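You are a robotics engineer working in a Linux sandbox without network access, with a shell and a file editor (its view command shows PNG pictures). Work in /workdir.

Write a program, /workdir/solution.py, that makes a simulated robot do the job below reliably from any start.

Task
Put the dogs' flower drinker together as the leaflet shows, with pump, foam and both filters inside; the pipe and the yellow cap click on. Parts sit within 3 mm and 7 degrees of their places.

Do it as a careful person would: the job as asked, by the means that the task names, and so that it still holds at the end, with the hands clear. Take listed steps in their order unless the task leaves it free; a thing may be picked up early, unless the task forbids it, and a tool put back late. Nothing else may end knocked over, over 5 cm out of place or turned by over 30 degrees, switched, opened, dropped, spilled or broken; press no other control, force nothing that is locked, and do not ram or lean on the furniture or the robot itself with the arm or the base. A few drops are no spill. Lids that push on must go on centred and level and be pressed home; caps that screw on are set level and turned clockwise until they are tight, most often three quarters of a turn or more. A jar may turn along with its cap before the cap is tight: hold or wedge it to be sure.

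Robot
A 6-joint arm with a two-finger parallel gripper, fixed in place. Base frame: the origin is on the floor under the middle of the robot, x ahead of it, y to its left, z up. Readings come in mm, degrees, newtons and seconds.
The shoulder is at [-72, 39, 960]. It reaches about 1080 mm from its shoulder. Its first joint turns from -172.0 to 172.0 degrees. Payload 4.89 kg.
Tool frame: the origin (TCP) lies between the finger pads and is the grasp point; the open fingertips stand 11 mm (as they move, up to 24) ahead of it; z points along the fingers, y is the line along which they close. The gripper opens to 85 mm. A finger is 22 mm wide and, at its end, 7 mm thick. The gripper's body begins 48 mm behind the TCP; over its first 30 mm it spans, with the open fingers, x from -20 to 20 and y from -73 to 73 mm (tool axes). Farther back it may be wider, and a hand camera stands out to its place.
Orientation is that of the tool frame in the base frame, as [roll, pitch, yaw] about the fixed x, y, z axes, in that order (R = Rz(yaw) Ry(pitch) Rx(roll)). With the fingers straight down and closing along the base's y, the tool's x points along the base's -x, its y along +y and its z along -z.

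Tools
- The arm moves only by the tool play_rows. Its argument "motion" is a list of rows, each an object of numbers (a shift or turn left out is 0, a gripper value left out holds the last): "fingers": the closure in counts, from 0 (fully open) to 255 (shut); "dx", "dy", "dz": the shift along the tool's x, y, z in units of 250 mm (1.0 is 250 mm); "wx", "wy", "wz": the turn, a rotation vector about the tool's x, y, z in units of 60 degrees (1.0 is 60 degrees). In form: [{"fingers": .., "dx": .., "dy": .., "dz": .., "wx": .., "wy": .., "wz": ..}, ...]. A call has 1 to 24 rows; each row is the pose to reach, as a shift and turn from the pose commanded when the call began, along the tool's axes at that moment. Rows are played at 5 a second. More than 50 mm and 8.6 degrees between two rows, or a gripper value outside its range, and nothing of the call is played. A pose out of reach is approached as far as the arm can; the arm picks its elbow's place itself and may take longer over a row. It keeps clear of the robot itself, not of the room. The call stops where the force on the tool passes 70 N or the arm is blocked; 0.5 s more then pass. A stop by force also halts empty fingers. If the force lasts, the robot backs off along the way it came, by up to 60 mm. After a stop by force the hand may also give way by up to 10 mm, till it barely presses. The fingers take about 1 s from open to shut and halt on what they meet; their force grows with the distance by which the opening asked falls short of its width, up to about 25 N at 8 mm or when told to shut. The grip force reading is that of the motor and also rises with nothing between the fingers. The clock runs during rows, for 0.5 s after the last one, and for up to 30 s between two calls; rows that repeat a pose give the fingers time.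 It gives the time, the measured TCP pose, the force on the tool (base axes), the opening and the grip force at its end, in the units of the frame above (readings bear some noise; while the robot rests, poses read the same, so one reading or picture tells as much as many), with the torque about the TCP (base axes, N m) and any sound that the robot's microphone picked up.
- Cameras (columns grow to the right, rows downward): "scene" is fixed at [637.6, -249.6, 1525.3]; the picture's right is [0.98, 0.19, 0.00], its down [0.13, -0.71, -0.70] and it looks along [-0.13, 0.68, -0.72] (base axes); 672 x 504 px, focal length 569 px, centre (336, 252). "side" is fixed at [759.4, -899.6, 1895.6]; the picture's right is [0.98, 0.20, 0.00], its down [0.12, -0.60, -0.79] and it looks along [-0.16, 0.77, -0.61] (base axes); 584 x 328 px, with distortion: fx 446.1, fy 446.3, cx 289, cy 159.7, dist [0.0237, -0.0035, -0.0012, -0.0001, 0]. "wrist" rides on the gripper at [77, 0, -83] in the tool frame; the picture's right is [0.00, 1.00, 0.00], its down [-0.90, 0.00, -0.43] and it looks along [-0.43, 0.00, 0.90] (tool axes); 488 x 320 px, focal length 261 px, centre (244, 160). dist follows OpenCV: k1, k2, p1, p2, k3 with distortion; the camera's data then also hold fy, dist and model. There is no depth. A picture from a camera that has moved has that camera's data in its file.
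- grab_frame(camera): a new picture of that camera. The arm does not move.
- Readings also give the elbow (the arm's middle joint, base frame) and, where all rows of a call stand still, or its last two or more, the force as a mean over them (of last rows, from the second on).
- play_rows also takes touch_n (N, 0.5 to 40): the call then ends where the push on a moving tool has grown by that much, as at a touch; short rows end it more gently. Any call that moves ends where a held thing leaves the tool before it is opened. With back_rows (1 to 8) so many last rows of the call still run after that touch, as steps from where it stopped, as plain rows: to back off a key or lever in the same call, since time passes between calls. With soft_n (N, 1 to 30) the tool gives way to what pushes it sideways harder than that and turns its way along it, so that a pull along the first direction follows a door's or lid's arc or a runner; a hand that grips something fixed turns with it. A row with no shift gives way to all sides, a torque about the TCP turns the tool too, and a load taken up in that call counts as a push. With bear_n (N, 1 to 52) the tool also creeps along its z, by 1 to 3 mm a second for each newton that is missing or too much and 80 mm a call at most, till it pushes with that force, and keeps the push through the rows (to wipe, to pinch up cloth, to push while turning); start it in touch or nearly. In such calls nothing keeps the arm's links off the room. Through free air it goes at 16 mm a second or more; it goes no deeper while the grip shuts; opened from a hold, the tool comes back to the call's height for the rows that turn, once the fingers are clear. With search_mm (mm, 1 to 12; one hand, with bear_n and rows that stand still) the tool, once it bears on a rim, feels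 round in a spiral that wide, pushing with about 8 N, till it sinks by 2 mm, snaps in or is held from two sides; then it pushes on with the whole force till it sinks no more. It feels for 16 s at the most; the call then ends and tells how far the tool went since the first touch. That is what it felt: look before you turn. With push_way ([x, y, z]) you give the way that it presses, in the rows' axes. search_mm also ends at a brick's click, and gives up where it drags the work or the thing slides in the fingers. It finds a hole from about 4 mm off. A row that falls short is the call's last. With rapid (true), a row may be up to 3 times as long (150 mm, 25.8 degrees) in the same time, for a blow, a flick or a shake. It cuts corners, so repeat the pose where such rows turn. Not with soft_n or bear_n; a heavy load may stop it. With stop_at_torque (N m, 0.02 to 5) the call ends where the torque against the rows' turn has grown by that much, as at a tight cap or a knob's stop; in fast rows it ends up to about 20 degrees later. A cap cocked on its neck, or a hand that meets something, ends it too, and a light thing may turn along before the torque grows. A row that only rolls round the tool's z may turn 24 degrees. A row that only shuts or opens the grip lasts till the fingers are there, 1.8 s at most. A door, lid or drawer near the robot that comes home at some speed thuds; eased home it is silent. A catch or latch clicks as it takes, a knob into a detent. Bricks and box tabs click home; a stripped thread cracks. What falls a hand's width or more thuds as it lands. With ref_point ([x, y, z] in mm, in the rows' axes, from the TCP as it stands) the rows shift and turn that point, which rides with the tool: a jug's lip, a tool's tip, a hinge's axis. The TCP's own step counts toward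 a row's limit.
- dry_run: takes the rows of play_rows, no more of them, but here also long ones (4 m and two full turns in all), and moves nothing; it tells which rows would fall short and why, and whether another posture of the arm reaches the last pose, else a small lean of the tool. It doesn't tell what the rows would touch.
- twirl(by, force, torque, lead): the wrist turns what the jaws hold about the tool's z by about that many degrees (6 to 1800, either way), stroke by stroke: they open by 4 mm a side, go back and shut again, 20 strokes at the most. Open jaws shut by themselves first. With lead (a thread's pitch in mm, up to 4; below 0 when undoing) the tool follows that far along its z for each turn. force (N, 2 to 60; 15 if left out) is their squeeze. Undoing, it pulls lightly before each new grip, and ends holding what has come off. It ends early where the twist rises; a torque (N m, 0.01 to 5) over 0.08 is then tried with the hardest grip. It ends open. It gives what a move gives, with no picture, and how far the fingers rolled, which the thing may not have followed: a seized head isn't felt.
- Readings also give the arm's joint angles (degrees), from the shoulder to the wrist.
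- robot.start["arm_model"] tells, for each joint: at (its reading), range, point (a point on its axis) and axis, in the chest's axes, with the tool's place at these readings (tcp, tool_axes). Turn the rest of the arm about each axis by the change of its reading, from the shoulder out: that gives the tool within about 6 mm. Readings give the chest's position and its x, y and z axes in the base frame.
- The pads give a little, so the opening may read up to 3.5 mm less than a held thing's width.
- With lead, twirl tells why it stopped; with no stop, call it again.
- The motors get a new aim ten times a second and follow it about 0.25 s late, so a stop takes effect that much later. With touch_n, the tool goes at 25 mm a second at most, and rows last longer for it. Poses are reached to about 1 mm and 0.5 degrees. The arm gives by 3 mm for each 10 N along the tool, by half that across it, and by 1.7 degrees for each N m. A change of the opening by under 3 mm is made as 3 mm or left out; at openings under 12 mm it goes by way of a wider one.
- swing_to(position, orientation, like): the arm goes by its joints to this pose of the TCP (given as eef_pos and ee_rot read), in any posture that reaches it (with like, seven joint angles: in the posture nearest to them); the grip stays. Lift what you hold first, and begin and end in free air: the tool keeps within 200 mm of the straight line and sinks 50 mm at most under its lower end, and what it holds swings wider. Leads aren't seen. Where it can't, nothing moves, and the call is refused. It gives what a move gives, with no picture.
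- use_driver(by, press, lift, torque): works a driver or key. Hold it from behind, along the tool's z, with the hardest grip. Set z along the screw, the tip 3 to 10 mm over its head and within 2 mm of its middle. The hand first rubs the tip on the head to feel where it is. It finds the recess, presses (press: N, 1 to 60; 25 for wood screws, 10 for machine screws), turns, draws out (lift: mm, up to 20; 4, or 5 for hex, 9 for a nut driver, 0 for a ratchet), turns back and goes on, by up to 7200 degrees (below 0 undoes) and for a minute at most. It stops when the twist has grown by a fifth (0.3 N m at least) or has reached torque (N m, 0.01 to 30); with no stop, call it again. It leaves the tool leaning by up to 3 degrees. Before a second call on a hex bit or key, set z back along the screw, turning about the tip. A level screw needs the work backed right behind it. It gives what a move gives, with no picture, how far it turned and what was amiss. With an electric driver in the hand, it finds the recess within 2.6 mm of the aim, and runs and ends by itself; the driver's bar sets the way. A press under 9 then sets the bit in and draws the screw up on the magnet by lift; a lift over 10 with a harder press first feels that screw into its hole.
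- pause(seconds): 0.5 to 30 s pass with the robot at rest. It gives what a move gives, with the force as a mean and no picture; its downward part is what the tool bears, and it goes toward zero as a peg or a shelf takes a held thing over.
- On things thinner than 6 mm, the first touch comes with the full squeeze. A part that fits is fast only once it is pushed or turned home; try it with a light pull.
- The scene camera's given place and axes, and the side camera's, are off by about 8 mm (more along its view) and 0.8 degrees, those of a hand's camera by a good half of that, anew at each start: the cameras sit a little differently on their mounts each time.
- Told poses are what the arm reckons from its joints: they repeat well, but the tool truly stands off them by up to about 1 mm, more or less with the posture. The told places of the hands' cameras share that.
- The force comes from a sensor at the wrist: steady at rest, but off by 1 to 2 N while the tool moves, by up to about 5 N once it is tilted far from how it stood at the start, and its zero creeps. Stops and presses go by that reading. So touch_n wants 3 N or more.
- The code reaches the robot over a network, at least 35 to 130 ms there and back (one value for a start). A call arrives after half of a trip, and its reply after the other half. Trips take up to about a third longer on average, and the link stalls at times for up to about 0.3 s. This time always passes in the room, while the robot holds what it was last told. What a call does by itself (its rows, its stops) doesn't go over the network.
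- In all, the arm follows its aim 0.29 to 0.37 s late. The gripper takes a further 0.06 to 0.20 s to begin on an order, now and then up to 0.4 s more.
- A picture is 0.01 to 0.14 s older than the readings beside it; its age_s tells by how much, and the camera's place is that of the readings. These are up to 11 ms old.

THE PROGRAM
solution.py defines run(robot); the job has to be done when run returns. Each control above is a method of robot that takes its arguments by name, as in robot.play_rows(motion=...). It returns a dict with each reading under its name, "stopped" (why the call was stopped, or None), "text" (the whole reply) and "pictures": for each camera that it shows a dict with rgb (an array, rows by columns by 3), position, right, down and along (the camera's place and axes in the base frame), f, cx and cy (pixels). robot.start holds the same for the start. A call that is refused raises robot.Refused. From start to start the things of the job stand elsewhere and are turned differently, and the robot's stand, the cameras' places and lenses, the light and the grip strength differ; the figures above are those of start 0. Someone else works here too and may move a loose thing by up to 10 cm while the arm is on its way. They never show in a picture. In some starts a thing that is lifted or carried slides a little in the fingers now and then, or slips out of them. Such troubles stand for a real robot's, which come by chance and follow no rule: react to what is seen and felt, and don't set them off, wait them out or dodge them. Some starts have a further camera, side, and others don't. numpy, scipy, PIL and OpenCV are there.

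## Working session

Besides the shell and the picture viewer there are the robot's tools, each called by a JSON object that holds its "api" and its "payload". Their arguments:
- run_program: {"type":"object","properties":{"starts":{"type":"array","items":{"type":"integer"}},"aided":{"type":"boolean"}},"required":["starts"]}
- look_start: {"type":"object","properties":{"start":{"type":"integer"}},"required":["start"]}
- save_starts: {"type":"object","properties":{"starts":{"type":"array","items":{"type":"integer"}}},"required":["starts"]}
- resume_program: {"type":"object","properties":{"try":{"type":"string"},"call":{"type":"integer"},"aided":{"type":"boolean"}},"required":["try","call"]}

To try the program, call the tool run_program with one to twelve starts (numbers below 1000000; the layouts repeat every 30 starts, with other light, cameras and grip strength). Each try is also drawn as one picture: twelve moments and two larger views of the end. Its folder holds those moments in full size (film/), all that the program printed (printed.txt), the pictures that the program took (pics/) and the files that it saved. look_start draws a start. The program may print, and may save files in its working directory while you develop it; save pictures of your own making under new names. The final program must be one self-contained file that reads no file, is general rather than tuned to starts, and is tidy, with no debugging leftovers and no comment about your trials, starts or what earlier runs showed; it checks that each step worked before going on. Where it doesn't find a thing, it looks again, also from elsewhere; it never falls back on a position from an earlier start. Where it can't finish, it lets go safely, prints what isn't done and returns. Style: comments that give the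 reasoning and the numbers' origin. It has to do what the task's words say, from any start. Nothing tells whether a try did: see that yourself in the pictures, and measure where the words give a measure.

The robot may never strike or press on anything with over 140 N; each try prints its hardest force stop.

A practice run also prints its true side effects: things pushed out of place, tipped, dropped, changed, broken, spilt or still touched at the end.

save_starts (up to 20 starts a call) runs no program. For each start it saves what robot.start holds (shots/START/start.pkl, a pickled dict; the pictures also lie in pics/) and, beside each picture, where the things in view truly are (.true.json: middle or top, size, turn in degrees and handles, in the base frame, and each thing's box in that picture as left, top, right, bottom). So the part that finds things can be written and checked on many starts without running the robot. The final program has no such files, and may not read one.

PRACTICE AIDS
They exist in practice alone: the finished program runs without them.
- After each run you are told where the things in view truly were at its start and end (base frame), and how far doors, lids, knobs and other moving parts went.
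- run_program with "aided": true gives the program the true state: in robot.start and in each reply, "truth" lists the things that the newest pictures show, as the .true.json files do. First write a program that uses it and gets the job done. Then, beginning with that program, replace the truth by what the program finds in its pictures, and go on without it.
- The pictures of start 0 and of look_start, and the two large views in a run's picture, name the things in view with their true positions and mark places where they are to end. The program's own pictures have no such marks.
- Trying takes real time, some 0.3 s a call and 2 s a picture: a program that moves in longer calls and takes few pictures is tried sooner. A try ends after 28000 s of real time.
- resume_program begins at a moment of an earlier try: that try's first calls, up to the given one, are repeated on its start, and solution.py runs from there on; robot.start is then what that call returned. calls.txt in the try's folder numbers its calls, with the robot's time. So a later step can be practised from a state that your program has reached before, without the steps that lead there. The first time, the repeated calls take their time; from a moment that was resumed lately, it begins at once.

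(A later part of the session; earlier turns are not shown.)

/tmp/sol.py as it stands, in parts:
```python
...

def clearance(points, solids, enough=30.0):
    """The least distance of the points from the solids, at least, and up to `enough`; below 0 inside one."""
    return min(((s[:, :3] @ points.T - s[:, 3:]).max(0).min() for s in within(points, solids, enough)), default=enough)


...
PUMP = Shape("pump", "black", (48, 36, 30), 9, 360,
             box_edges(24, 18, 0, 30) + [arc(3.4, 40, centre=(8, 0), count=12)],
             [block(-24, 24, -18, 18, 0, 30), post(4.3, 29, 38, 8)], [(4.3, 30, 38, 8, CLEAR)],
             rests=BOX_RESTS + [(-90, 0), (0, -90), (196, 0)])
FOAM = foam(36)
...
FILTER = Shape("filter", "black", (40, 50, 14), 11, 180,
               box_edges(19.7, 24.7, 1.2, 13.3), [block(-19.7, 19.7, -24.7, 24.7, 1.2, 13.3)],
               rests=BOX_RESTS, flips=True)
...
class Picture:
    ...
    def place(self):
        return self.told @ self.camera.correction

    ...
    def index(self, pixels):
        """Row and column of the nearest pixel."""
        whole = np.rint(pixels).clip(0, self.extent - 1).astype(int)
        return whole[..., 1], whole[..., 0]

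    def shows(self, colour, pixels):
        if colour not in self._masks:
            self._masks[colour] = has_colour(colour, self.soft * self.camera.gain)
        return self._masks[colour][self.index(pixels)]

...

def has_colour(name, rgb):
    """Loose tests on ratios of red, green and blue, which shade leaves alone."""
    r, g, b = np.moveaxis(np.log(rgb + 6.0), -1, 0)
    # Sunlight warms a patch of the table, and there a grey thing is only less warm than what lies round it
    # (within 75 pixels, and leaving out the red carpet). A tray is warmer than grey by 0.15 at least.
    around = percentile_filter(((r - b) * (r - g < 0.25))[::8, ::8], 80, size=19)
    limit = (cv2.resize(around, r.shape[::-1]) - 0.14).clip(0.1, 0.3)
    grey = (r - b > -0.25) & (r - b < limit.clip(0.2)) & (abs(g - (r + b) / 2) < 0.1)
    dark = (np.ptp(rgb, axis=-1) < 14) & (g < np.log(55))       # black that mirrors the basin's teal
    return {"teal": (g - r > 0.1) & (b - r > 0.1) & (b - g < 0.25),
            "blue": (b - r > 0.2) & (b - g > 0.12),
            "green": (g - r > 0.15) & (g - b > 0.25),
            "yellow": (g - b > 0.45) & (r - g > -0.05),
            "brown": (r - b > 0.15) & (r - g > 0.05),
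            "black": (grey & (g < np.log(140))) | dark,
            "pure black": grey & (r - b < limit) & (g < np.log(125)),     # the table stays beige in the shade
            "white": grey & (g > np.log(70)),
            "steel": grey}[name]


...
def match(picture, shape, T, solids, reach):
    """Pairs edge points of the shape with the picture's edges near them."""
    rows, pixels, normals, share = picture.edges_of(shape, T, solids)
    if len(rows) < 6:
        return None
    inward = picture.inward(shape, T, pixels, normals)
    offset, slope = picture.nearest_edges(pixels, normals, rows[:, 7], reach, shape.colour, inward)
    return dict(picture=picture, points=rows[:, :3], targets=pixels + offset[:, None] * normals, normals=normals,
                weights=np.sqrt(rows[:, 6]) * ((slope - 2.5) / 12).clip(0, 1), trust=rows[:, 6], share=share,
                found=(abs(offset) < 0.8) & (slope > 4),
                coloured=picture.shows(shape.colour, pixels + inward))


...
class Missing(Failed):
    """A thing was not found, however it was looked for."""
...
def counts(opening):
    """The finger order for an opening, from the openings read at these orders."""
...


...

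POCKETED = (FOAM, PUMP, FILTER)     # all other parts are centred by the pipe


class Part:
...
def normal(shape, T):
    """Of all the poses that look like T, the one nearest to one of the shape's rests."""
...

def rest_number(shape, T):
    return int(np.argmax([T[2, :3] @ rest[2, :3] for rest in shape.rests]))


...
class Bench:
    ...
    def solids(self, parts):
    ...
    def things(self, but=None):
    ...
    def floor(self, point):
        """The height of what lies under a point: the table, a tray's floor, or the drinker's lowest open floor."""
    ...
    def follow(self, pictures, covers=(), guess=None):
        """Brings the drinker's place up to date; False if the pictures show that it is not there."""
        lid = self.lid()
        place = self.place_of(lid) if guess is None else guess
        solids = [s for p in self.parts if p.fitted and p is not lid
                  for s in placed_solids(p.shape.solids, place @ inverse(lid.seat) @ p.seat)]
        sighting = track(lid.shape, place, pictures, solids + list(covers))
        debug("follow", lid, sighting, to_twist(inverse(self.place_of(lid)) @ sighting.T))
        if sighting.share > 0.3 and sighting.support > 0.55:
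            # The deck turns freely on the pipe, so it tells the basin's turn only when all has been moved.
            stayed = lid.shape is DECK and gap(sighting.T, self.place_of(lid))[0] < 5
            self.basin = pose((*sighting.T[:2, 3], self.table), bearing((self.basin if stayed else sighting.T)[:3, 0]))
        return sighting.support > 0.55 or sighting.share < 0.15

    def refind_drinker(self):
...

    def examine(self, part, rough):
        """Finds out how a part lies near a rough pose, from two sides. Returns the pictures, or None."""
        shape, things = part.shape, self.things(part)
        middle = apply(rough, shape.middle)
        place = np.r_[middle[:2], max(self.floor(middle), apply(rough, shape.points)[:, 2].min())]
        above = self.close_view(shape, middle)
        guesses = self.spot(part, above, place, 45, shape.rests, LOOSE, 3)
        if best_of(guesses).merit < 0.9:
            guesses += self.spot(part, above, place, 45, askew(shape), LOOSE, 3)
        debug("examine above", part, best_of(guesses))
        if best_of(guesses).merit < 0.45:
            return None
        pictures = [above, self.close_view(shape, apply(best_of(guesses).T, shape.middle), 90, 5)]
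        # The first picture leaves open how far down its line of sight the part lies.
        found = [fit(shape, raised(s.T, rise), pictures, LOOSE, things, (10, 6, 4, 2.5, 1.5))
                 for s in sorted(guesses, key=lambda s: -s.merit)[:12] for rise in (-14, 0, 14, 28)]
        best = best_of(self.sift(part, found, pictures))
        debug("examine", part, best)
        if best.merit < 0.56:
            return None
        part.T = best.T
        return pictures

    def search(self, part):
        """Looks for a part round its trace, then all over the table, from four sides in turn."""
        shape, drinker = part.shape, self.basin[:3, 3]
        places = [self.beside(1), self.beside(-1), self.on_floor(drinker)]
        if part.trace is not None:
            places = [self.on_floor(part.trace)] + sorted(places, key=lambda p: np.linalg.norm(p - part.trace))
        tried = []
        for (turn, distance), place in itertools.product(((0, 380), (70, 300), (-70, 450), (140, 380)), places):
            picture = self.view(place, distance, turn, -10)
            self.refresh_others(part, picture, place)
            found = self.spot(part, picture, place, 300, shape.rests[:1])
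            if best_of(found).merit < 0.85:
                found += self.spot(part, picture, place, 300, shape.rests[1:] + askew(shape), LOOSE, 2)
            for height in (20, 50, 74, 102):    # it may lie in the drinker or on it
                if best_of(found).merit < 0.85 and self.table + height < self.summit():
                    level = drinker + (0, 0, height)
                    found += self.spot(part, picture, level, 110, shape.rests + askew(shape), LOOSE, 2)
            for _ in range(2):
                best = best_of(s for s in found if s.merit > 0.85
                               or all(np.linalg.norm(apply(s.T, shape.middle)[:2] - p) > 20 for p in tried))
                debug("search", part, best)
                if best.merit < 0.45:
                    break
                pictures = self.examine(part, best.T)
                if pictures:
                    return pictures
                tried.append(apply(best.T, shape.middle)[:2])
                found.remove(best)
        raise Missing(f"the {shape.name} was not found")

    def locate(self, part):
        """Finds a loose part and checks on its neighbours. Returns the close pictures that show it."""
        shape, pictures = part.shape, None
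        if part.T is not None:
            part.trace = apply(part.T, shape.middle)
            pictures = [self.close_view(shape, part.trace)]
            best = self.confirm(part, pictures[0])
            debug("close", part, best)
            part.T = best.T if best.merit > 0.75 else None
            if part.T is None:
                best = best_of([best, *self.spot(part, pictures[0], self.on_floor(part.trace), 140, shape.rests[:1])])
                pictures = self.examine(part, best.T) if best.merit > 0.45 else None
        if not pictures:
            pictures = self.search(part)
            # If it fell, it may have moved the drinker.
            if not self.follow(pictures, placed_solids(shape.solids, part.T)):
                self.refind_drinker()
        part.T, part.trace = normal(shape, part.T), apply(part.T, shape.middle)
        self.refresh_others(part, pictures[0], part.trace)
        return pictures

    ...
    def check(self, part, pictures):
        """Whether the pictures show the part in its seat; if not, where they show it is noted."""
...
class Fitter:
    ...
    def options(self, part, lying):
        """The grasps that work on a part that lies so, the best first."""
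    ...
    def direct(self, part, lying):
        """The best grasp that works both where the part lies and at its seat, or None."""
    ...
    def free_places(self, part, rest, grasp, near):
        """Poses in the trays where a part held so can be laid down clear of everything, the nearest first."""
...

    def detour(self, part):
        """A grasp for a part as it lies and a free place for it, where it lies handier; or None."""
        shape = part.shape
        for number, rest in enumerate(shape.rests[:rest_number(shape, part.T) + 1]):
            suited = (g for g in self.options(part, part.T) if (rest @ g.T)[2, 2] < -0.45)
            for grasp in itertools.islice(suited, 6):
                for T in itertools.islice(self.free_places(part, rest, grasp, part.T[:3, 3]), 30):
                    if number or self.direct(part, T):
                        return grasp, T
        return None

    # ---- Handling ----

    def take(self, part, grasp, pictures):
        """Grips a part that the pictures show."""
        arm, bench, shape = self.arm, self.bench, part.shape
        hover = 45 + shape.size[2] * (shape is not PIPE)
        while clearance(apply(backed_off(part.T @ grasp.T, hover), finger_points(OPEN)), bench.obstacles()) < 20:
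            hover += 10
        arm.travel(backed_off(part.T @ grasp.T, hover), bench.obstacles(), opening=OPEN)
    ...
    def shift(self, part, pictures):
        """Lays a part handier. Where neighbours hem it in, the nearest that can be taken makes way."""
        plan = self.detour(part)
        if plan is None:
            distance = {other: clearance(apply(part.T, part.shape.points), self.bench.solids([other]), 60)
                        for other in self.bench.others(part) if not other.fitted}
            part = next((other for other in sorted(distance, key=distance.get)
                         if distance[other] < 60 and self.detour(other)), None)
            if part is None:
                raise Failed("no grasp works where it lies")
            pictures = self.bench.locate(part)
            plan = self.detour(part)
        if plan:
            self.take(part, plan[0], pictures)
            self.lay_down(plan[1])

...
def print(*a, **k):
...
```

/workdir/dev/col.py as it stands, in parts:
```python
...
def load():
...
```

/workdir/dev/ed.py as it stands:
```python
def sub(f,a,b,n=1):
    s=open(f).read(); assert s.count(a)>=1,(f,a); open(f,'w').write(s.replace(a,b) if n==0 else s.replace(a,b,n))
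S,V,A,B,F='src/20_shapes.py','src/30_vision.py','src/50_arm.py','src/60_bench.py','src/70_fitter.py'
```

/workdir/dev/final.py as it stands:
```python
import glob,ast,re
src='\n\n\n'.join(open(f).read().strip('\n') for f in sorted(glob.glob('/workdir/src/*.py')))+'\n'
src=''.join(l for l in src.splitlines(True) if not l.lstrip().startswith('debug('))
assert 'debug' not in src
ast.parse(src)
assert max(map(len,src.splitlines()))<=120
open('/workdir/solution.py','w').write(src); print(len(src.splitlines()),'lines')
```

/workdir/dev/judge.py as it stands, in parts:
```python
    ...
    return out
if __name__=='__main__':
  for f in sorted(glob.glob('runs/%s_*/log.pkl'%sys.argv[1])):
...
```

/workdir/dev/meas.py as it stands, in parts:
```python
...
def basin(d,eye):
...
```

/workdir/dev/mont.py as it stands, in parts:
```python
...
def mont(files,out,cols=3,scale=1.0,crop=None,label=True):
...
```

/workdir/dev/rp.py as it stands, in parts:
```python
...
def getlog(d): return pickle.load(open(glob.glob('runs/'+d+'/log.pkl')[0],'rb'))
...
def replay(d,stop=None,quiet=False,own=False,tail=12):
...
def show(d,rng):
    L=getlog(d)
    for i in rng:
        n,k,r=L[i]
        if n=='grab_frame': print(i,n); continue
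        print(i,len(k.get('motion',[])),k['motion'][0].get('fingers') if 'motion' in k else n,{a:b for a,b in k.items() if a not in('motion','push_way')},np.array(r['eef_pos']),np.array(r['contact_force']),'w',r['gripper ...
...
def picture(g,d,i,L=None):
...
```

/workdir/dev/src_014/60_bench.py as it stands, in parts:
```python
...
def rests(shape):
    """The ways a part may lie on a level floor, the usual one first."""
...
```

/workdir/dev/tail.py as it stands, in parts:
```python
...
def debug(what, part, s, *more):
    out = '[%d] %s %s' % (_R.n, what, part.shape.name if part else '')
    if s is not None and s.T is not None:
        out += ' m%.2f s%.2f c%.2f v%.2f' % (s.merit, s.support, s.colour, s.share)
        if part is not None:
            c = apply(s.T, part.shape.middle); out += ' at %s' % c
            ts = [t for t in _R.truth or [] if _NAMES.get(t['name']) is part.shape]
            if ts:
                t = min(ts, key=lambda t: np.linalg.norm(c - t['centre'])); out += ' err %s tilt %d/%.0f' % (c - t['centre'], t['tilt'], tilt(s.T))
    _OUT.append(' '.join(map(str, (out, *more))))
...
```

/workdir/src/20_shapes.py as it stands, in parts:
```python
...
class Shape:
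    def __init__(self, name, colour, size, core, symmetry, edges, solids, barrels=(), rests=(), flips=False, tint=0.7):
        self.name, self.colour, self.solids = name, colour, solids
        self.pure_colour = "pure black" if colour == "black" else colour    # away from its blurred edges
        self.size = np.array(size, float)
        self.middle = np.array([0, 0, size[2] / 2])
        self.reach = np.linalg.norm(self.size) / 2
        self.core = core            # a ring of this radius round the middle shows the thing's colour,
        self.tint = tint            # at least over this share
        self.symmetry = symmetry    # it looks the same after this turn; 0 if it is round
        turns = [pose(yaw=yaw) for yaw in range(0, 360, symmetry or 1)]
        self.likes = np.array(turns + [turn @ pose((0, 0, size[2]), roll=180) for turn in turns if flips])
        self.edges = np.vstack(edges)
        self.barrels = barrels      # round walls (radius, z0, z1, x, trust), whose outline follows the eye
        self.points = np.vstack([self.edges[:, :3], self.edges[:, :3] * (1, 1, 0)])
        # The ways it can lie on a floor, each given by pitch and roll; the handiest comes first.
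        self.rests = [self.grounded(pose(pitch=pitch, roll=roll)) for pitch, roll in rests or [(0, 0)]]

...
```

```bash
cd /workdir && export OMP_NUM_THREADS=1 && cat > /tmp/e.py <<'EOF'
import sys; sys.path[:0]=['dev']
from ed import *
s=open(V).read()
a=s.index("    # Sunlight warms a patch"); b=s.index("    grey = (r - b > -0.25)")
s=s[:a]+'''    # Sunlight warms patches of the table by up to 0.25. There a grey thing is still less warm than the
    # tray round it by 0.15, or darker than the white pan round it by more than any shade (a factor of 2.5).
    limit = (surroundings((r - b) * (r - g < 0.25)) - 0.14).clip(0.1, 0.3)      # without the red carpet
    limit[g < surroundings(g) - np.log(2.5)] = 0.27
'''+s[b:]
s=s.replace('''def has_colour(name, rgb):''','''def surroundings(values):
    """For each pixel, the value that only a fifth of those within 75 pixels exceed."""
    return cv2.resize(percentile_filter(values[::8, ::8], 80, size=19), values.shape[::-1])


def has_colour(name, rgb):''')
open(V,'w').write(s)
sub(B,'''        return sighting.support > 0.55 or sighting.share < 0.15
''','''        # The less of it is in view, the more a patch of glare counts.
        return sighting.support > min(0.55, 2 * sighting.share) or sighting.share < 0.15
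''')
sub(B,'''    def examine(self, part, rough):
        """Finds out how a part lies near a rough pose, from two sides. Returns the pictures, or None."""''','''    def examine(self, part, rough, least=SURE):
        """Finds out how a part lies near a rough pose, from two sides. Returns the pictures, or None."""''')
sub(B,"        if best.merit < 0.56:\n","        if best.merit < least:\n")
sub(B,'''POCKETED = (FOAM, PUMP, FILTER)     # all other parts are centred by the pipe
''','''POCKETED = (FOAM, PUMP, FILTER)     # all other parts are centred by the pipe
SURE, LIKELY = 0.7, 0.56            # merits: shadows and corners may reach the lower, and half hidden parts no more
''')
sub(B,'''    def search(self, part):
        """Looks for a part round its trace, then all over the table, from four sides in turn."""
''','''    def search(self, part, views, least):
        """Looks for a part round its trace, then all over the table, in each view (turn and distance)."""
''')
sub(B,"itertools.product(((0, 380), (70, 300), (-70, 450), (140, 380)), places):","itertools.product(views, places):")
sub(B,'''                pictures = self.examine(part, best.T)
                if pictures:''','''                pictures = self.examine(part, best.T, least)
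                if pictures:''')
sub(B,'''        raise Missing(f"the {shape.name} was not found")

    def locate''','''        return None

    def locate''')
sub(B,'''            pictures = self.search(part)
''','''            pictures = (self.search(part, ((0, 380), (70, 300)), SURE)
                        or self.search(part, ((0, 380), (-70, 450), (140, 380)), LIKELY))
            if not pictures:
                raise Missing(f"the {shape.name} was not found")
''')
s=open(F).read()
a=s.index("    def detour(self, part):"); b=s.index("    # ---- Handling ----")
s=s[:a]+'''    def detour(self, part, lying, must_turn=False):
        """A grasp for a part that lies so and a free place for it, where it lies handier; or None."""
        shape = part.shape
        now = rest_number(shape, lying)
        for number, rest in enumerate(shape.rests[:now + (not must_turn)]):
            suited = (g for g in self.options(part, lying) if (rest @ g.T)[2, 2] < -0.45)
            for grasp in itertools.islice(suited, 6):
                for T in itertools.islice(self.free_places(part, rest, grasp, lying[:3, 3]), 30):
                    # Unless it is turned over now, there has to be a way on from the new place.
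                    if 0 < number < now or self.direct(part, T) or self.detour(part, T, must_turn=True):
                        return grasp, T
        return None

'''+s[b:]
s=s.replace("self.detour(part)","self.detour(part, part.T)").replace("self.detour(other)","self.detour(other, other.T)")
open(F,'w').write(s)
EOF
python3 /tmp/e.py; python3 dev/final.py
cat > dev/plan.py <<'EOF'
"""planner-only test: python3 dev/plan.py RUN SEED N"""
import sys; sys.path[:0]=['dev']
from rp import *
import time,io,contextlib,os
def state(d):
    L=getlog(d); grabs=[i for i,e in enumerate(L) if e[0]=='grab_frame' and e[1]['camera']=='wrist']
    with contextlib.redirect_stdout(io.StringIO()): return replay(d,stop=grabs[8],quiet=True)
def chain(g,part):
    f=g['fitter']; out=''; b=g['bench']
    for _ in range(6):
        if f.direct(part,part.T): return out+'OK'
        plan=f.detour(part,part.T)
        if plan is None: return out+'NONE'
        part.T=g['normal'](part.shape,plan[1]); out+='>%d '%g['rest_number'](part.shape,part.T)
    return out+'LOOP'
if __name__=='__main__':
  rng=np.random.default_rng(int(sys.argv[1]))
  for d in sys.argv[2:]:
    g=state(d); b=g['bench']
    for part in b.parts[1:]:
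        sh=part.shape; home=part.T
        for k,rest in list(enumerate(sh.rests))[1:]:
            for _ in range(200):
                c=rng.uniform()*home[:3,3]+0; u=rng.uniform(); c=u*home[:3,3]+(1-u)*b.basin[:3,3]+np.r_[rng.normal(0,25,2),0]
                c[2]=b.floor(c); T=g['pose'](c,rng.uniform(0,360))@rest
                if g['clearance'](g['apply'](T,sh.points),b.things(part)+b.rims)>3 and c[2]<b.table+5: break
            else: continue
            part.T=T; t=time.time(); r=chain(g,part); print(d,sh.name,k,r,'%.0fs'%(time.time()-t),'basin %.0f'%g['clearance'](g['apply'](T,sh.points),b.solids([b.parts[0]]),200),flush=True)
        part.T=None; part.fitted=True
EOF
cat > /tmp/c.py <<'EOF'
import sys; sys.path[:0]=['dev']
from plan import *
g=state('032_start223'); b=g['bench']; s=pickle.load(open('/tmp/state223.pkl','rb'))
for p,(T,f) in zip(b.parts,s['parts']): p.T,p.fitted=T,f
b.basin=s['basin']; t=time.time(); print(chain(g,b.parts[6]),time.time()-t)
EOF
(timeout 500 python3 dev/plan.py 1 032_start223 032_start49 > /tmp/o1 2>&1 &); python3 /tmp/c.py; timeout 450 python3 dev/plan.py 2 032_start258 032_start218 >/tmp/o2 2>&1; cat /tmp/o1 /tmp/o2
```

```text
1710 lines
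>1 OK 11.123172283172607
032_start223 foam 1 >0 OK 1s basin 31
032_start223 foam 2 >0 OK 1s basin 30
032_start223 pump 1 OK 1s basin 200
032_start223 pump 2 >1 OK 2s basin 212
032_start223 pump 3 >0 OK 1s basin 198
032_start223 pump 4 >1 OK 3s basin 119
032_start223 pump 5 >1 OK 2s basin 204
032_start223 pipe 1 OK 0s basin 5
032_start223 filter 1 OK 1s basin 200
032_start223 filter 2 OK 1s basin 200
032_start223 filter 1 >1 OK 9s basin 77
032_start223 filter 2 OK 1s basin 140
032_start223 daisy 1 >1 OK 3s basin 200
032_start223 daisy 2 >1 >1 OK 3s basin 200
032_start223 cap 1 OK 0s basin 116
032_start223 cap 2 >2 >1 >1 OK 5s basin 19
032_start49 foam 1 >0 OK 1s basin 124
032_start49 foam 2 >2 >0 OK 4s basin 17
032_start49 pump 1 OK 0s basin 123
032_start49 pump 2 >0 OK 1s basin 200
032_start49 pump 3 OK 1s basin 199
032_start49 pump 4 >0 OK 1s basin 119
032_start49 pump 5 >2 >0 OK 3s basin 200
032_start49 pipe 1 OK 0s basin 10
032_start49 filter 1 OK 1s basin 13
032_start49 filter 2 OK 0s basin 94
032_start49 filter 1 OK 1s basin 107
032_start49 filter 2 OK 0s basin 49
032_start49 daisy 1 OK 0s basin 56
032_start49 daisy 2 >1 OK 1s basin 112
Traceback (most recent call last):
  File "/workdir/dev/plan.py", line 24, in <module>
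    c=rng.uniform()*home[:3,3]+0; u=rng.uniform(); c=u*home[:3,3]+(1-u)*b.basin[:3,3]+np.r_[rng.normal(0,25,2),0]
                    ~~~~^^^^^^
TypeError: 'NoneType' object is not subscriptable
032_start258 foam 1 >0 OK 1s basin 200
032_start258 foam 2 >1 >0 OK 3s basin 81
032_start258 pump 1 >0 OK 1s basin 200
032_start258 pump 2 >0 OK 1s basin 186
032_start258 pump 3 >0 OK 1s basin 113
032_start258 pump 4 >0 OK 1s basin 166
032_start258 pump 5 >1 OK 2s basin 200
032_start258 pipe 1 OK 0s basin 200
032_start258 filter 1 OK 1s basin 76
032_start258 filter 2 NONE 2s basin 5
032_start258 filter 1 OK 1s basin 59
032_start258 filter 2 >1 OK 2s basin 66
032_start258 daisy 1 OK 0s basin 157
032_start258 daisy 2 >2 >1 >1 OK 6s basin 85
032_start258 cap 1 OK 0s basin 13
032_start258 cap 2 >1 >1 OK 2s basin 7
032_start218 foam 1 >0 OK 1s basin 68
032_start218 foam 2 >0 OK 1s basin 11
032_start218 pump 1 >0 OK 1s basin 63
032_start218 pump 2 >0 OK 1s basin 76
032_start218 pump 3 OK 1s basin 132
032_start218 pump 4 >0 OK 1s basin 142
032_start218 pump 5 >1 OK 2s basin 94
032_start218 pipe 1 OK 0s basin 29
032_start218 filter 1 OK 0s basin 28
032_start218 filter 2 >2 OK 3s basin 48
032_start218 filter 1 OK 1s basin 99
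032_start218 filter 2 OK 0s basin 77
032_start218 daisy 1 OK 0s basin 200
032_start218 daisy 2 >1 OK 1s basin 200
032_start218 cap 1 >1 OK 1s basin 39
032_start218 cap 2 >1 OK 1s basin 35
```

```bash
cd /workdir && export OMP_NUM_THREADS=1 && cat > /tmp/b.py <<'EOF'
import sys; sys.path[:0]=['dev']
from rp import *
g=replay('032_start36',stop=126,tail=14)
g=replay('032_start71294',stop=91,tail=3)
EOF
(python3 dev/ev_col.py 026_start36 026_start35 026_start43 020_start13 026_start47 > /tmp/o1 2>&1 &); python3 /tmp/b.py 2>&1 | cut -c1-170; sleep 100; grep -v '^->' /tmp/o1
```

```text
[116] Trying again: the filter does not lie in the fingers as it should.
-> End('diverged at 121: play_rows vs grab_frame')
[84] seated pipe m0.84 s0.84 c1.40 v1.00 at [613.7 483.  818. ] err [ 0.7  1.  -0. ] tilt 0/0 [-0.2 -0.8  0.1 -0.3  0.3 -0. ]
[86] close pan m0.99 s1.00 c0.99 v1.00 at [458.1 681.1 761.2] err [1.1 1.1 1.2] tilt 0/0
[88] settle pan m0.98 s0.98 c1.16 v0.99 at [457.9 680.9 760.4] err [0.9 0.9 0.4] tilt 0/0 free 0.99 [-0.1  0.1  0.6  0.2  0.3 -0. ] True
[91] grip pan 32.0 [61.5  0.   0. ] [-0.3 -0.2 -0.6] 0
[95] held slid pan m0.83 s0.94 c1.13 v0.67 at [614.2 482.4 893. ] err [1.2 0.4 1. ] tilt 0/0 [ 0.4  0.1  1.8 -0.   0.  -0.7] firm 0.94
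[95] follow basin m0.00 s0.00 c0.00 v0.00 at [614.  483.5 770.9] err [ 1.   0.5 -0.1] tilt 0/0 [-0.  0.  0.  0.  0.  0.]
[97] down pan [ -0.4   0.3 -57.4  -0.   -0.2   0. ] -1.3  True
[100] down pan [ 0.2  0.1 -0.7  0.1 -1.5  0.2] -0.6  True
[105] seated pan m0.97 s0.97 c1.22 v0.85 at [614.2 484.3 810.2] err [1.2 0.3 0.2] tilt 0/1 [-0.4  1.  -0.2  0.5  0.4  0.1]
[107] close filter m0.88 s0.94 c1.25 v0.70 at [706.3 219.1 750.8] err [ 1.3  0.1 -0.2] tilt 0/2
[109] settle filter m0.88 s0.88 c1.34 v1.00 at [706.1 219.2 750.9] err [ 1.1  0.2 -0.1] tilt 0/0 free 0.89 [ 0.  -0.4 -0.1 -3.  -0.3 -0. ] True
[112] grip filter 50.0 [-52.5  -0.    0. ] [-64.7  56.7   2.9] 0
[116] held slid filter m0.06 s0.33 c0.19 v1.00 at [492.5 508.  880.4] err [-79.5  -7.   -5.6] tilt 5/5 [-0.4  0.2  0.  -0.  -0.  -0. ] firm 0.33
[116] !! Trying again: the filter does not lie in the fingers as it should.
-> End('end')
[86] grip pan 30.8 [57.3  0.   0. ] [-0.3 -0.2 -0.4] 0
[89] held slid pan m0.87 s0.98 c1.23 v0.66 at [591.7 351.6 895.3] err [-0.3 -0.4  0.3] tilt 1/0 [-0.4  0.  -1.1 -0.  -0.2 -0.1] firm 0.98
[89] follow basin m0.11 s0.51 c1.28 v0.17 at [590.8 352.4 769.3] err [ 0.8 -0.6 -1.7] tilt 0/0 [ 0.1  0.  -1.1 -0.1  0.   0. ]
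026_start36 old true 0.99 1.00 0.00 0.00 0.92 0.00 | false 0.62 0.41 0.41 0.74 0.67 0.52 0.77 0.49
026_start36 new true 0.97 1.00 0.87 0.98 0.92 0.69 | false 0.59 0.41 0.45 0.56 0.73 0.60 0.50 0.79 0.51
```

```bash
cd /workdir && export OMP_NUM_THREADS=1 && cat > /tmp/b.py <<'EOF'
import sys; sys.path[:0]=['dev']
from plan import *
d='032_start36'; g=replay(d,stop=106,quiet=True); b=g['bench']; L=getlog(d); g['has_colour'].__globals__['debug']=lambda w,p,s,*m: print(w,'m%.2f s%.2f c%.2f'%(s.merit,s.support,s.colour),*m)
part=b.parts[5]; part.T=b.basin@part.seat
P=[picture(g,d,i,L) for i in (121,123,125)]
print(b.check(part,P))
P+=[picture(g,d,i,L) for i in (15,107,129)]
ims=[]
for p in P:
    p.shows('pure black',np.zeros((1,2))); im=p.rgb[...,::-1].astype(np.uint8).copy(); im[p._masks['pure black']]=(255,0,255); ims.append(im)
mont(ims,'v/a.png',3)
EOF
python3 /tmp/b.py; sleep 60; grep -v '^->' /tmp/o1
```

```text
-> End('end')
follow m0.91 s0.91 c1.07 [-0.  1.  0.  0. -0.  0.]
rival m0.94 s0.94 c1.02 [ 1.2  0.3  2.1 -3.7 -2.  -0.3]
seated m0.70 s0.99 c0.71 [ 0.1 -0.1  0.1  0.1 -0.2 -0. ]
True
026_start36 old true 0.99 1.00 0.00 0.00 0.92 0.00 | false 0.62 0.41 0.41 0.74 0.67 0.52 0.77 0.49
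026_start36 new true 0.97 1.00 0.87 0.98 0.92 0.69 | false 0.59 0.41 0.45 0.56 0.73 0.60 0.50 0.79 0.51
026_start35 old true 0.99 0.99 0.99 1.00 1.00 0.99 0.97 0.98 0.98 0.95 0.98 | false 0.71 0.44 0.71 0.56 0.57 0.52
026_start35 new true 0.99 0.99 0.99 1.00 1.00 0.99 0.97 0.98 0.98 0.94 0.98 | false 0.58 0.56 0.62 0.71 0.55 0.49
```

View /workdir/v/a.png

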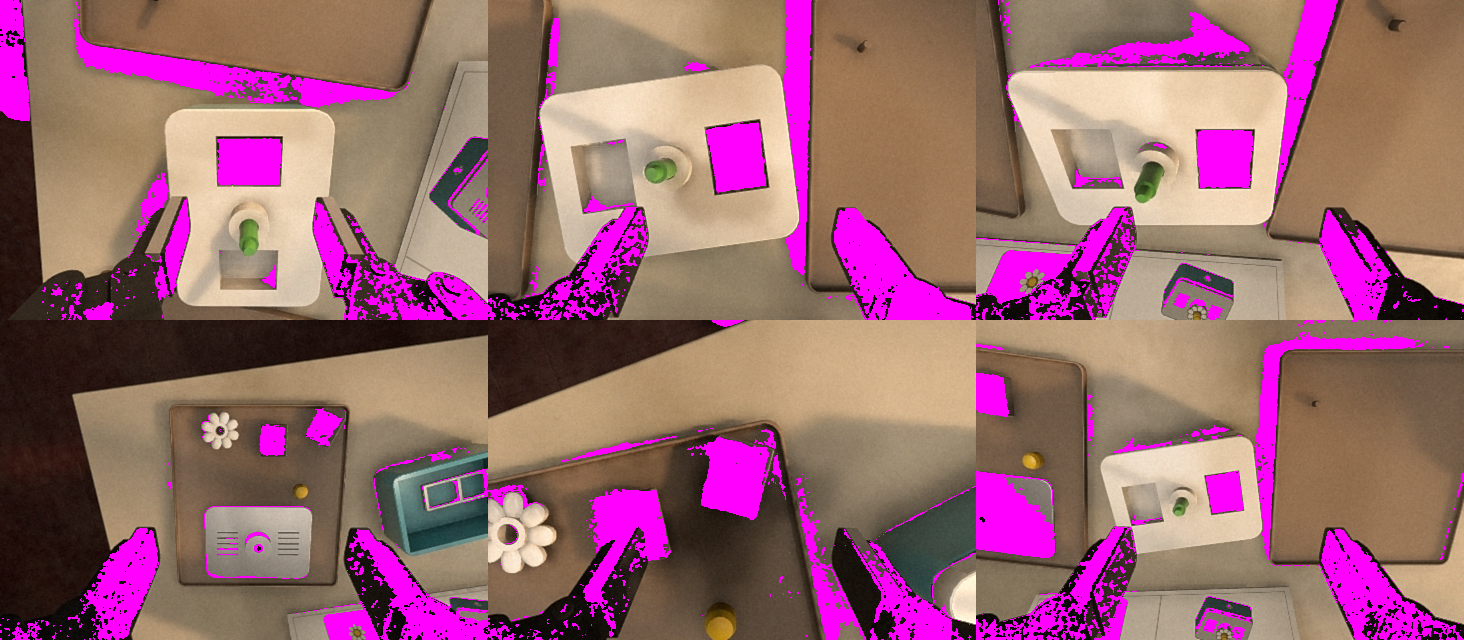

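```bash
cd /workdir; cat /tmp/o1 | tail -30; ls; cat dev/build.sh; cat dev/final.py; wc -l src/*
```

```text
-> End('end')
026_start36 old true 0.99 1.00 0.00 0.00 0.92 0.00 | false 0.62 0.41 0.41 0.74 0.67 0.52 0.77 0.49
026_start36 new true 0.97 1.00 0.87 0.98 0.92 0.69 | false 0.59 0.41 0.45 0.56 0.73 0.60 0.50 0.79 0.51
-> End('end')
026_start35 old true 0.99 0.99 0.99 1.00 1.00 0.99 0.97 0.98 0.98 0.95 0.98 | false 0.71 0.44 0.71 0.56 0.57 0.52
026_start35 new true 0.99 0.99 0.99 1.00 1.00 0.99 0.97 0.98 0.98 0.94 0.98 | false 0.58 0.56 0.62 0.71 0.55 0.49
dev
pics
runs
shots
solution.py
src
start0
tr.py
v
cd /workdir; cat src/*.py dev/tail.py > solution.py; python3 -c "import ast;ast.parse(open('solution.py').read())"
import glob,ast,re
src='\n\n\n'.join(open(f).read().strip('\n') for f in sorted(glob.glob('/workdir/src/*.py')))+'\n'
src=''.join(l for l in src.splitlines(True) if not l.lstrip().startswith('debug('))
assert 'debug' not in src
ast.parse(src)
assert max(map(len,src.splitlines()))<=120
open('/workdir/solution.py','w').write(src); print(len(src.splitlines()),'lines')
  103 src/10_geometry.py
  252 src/20_shapes.py
  305 src/30_vision.py
  192 src/50_arm.py
  446 src/60_bench.py
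  429 src/70_fitter.py
 1727 total
```

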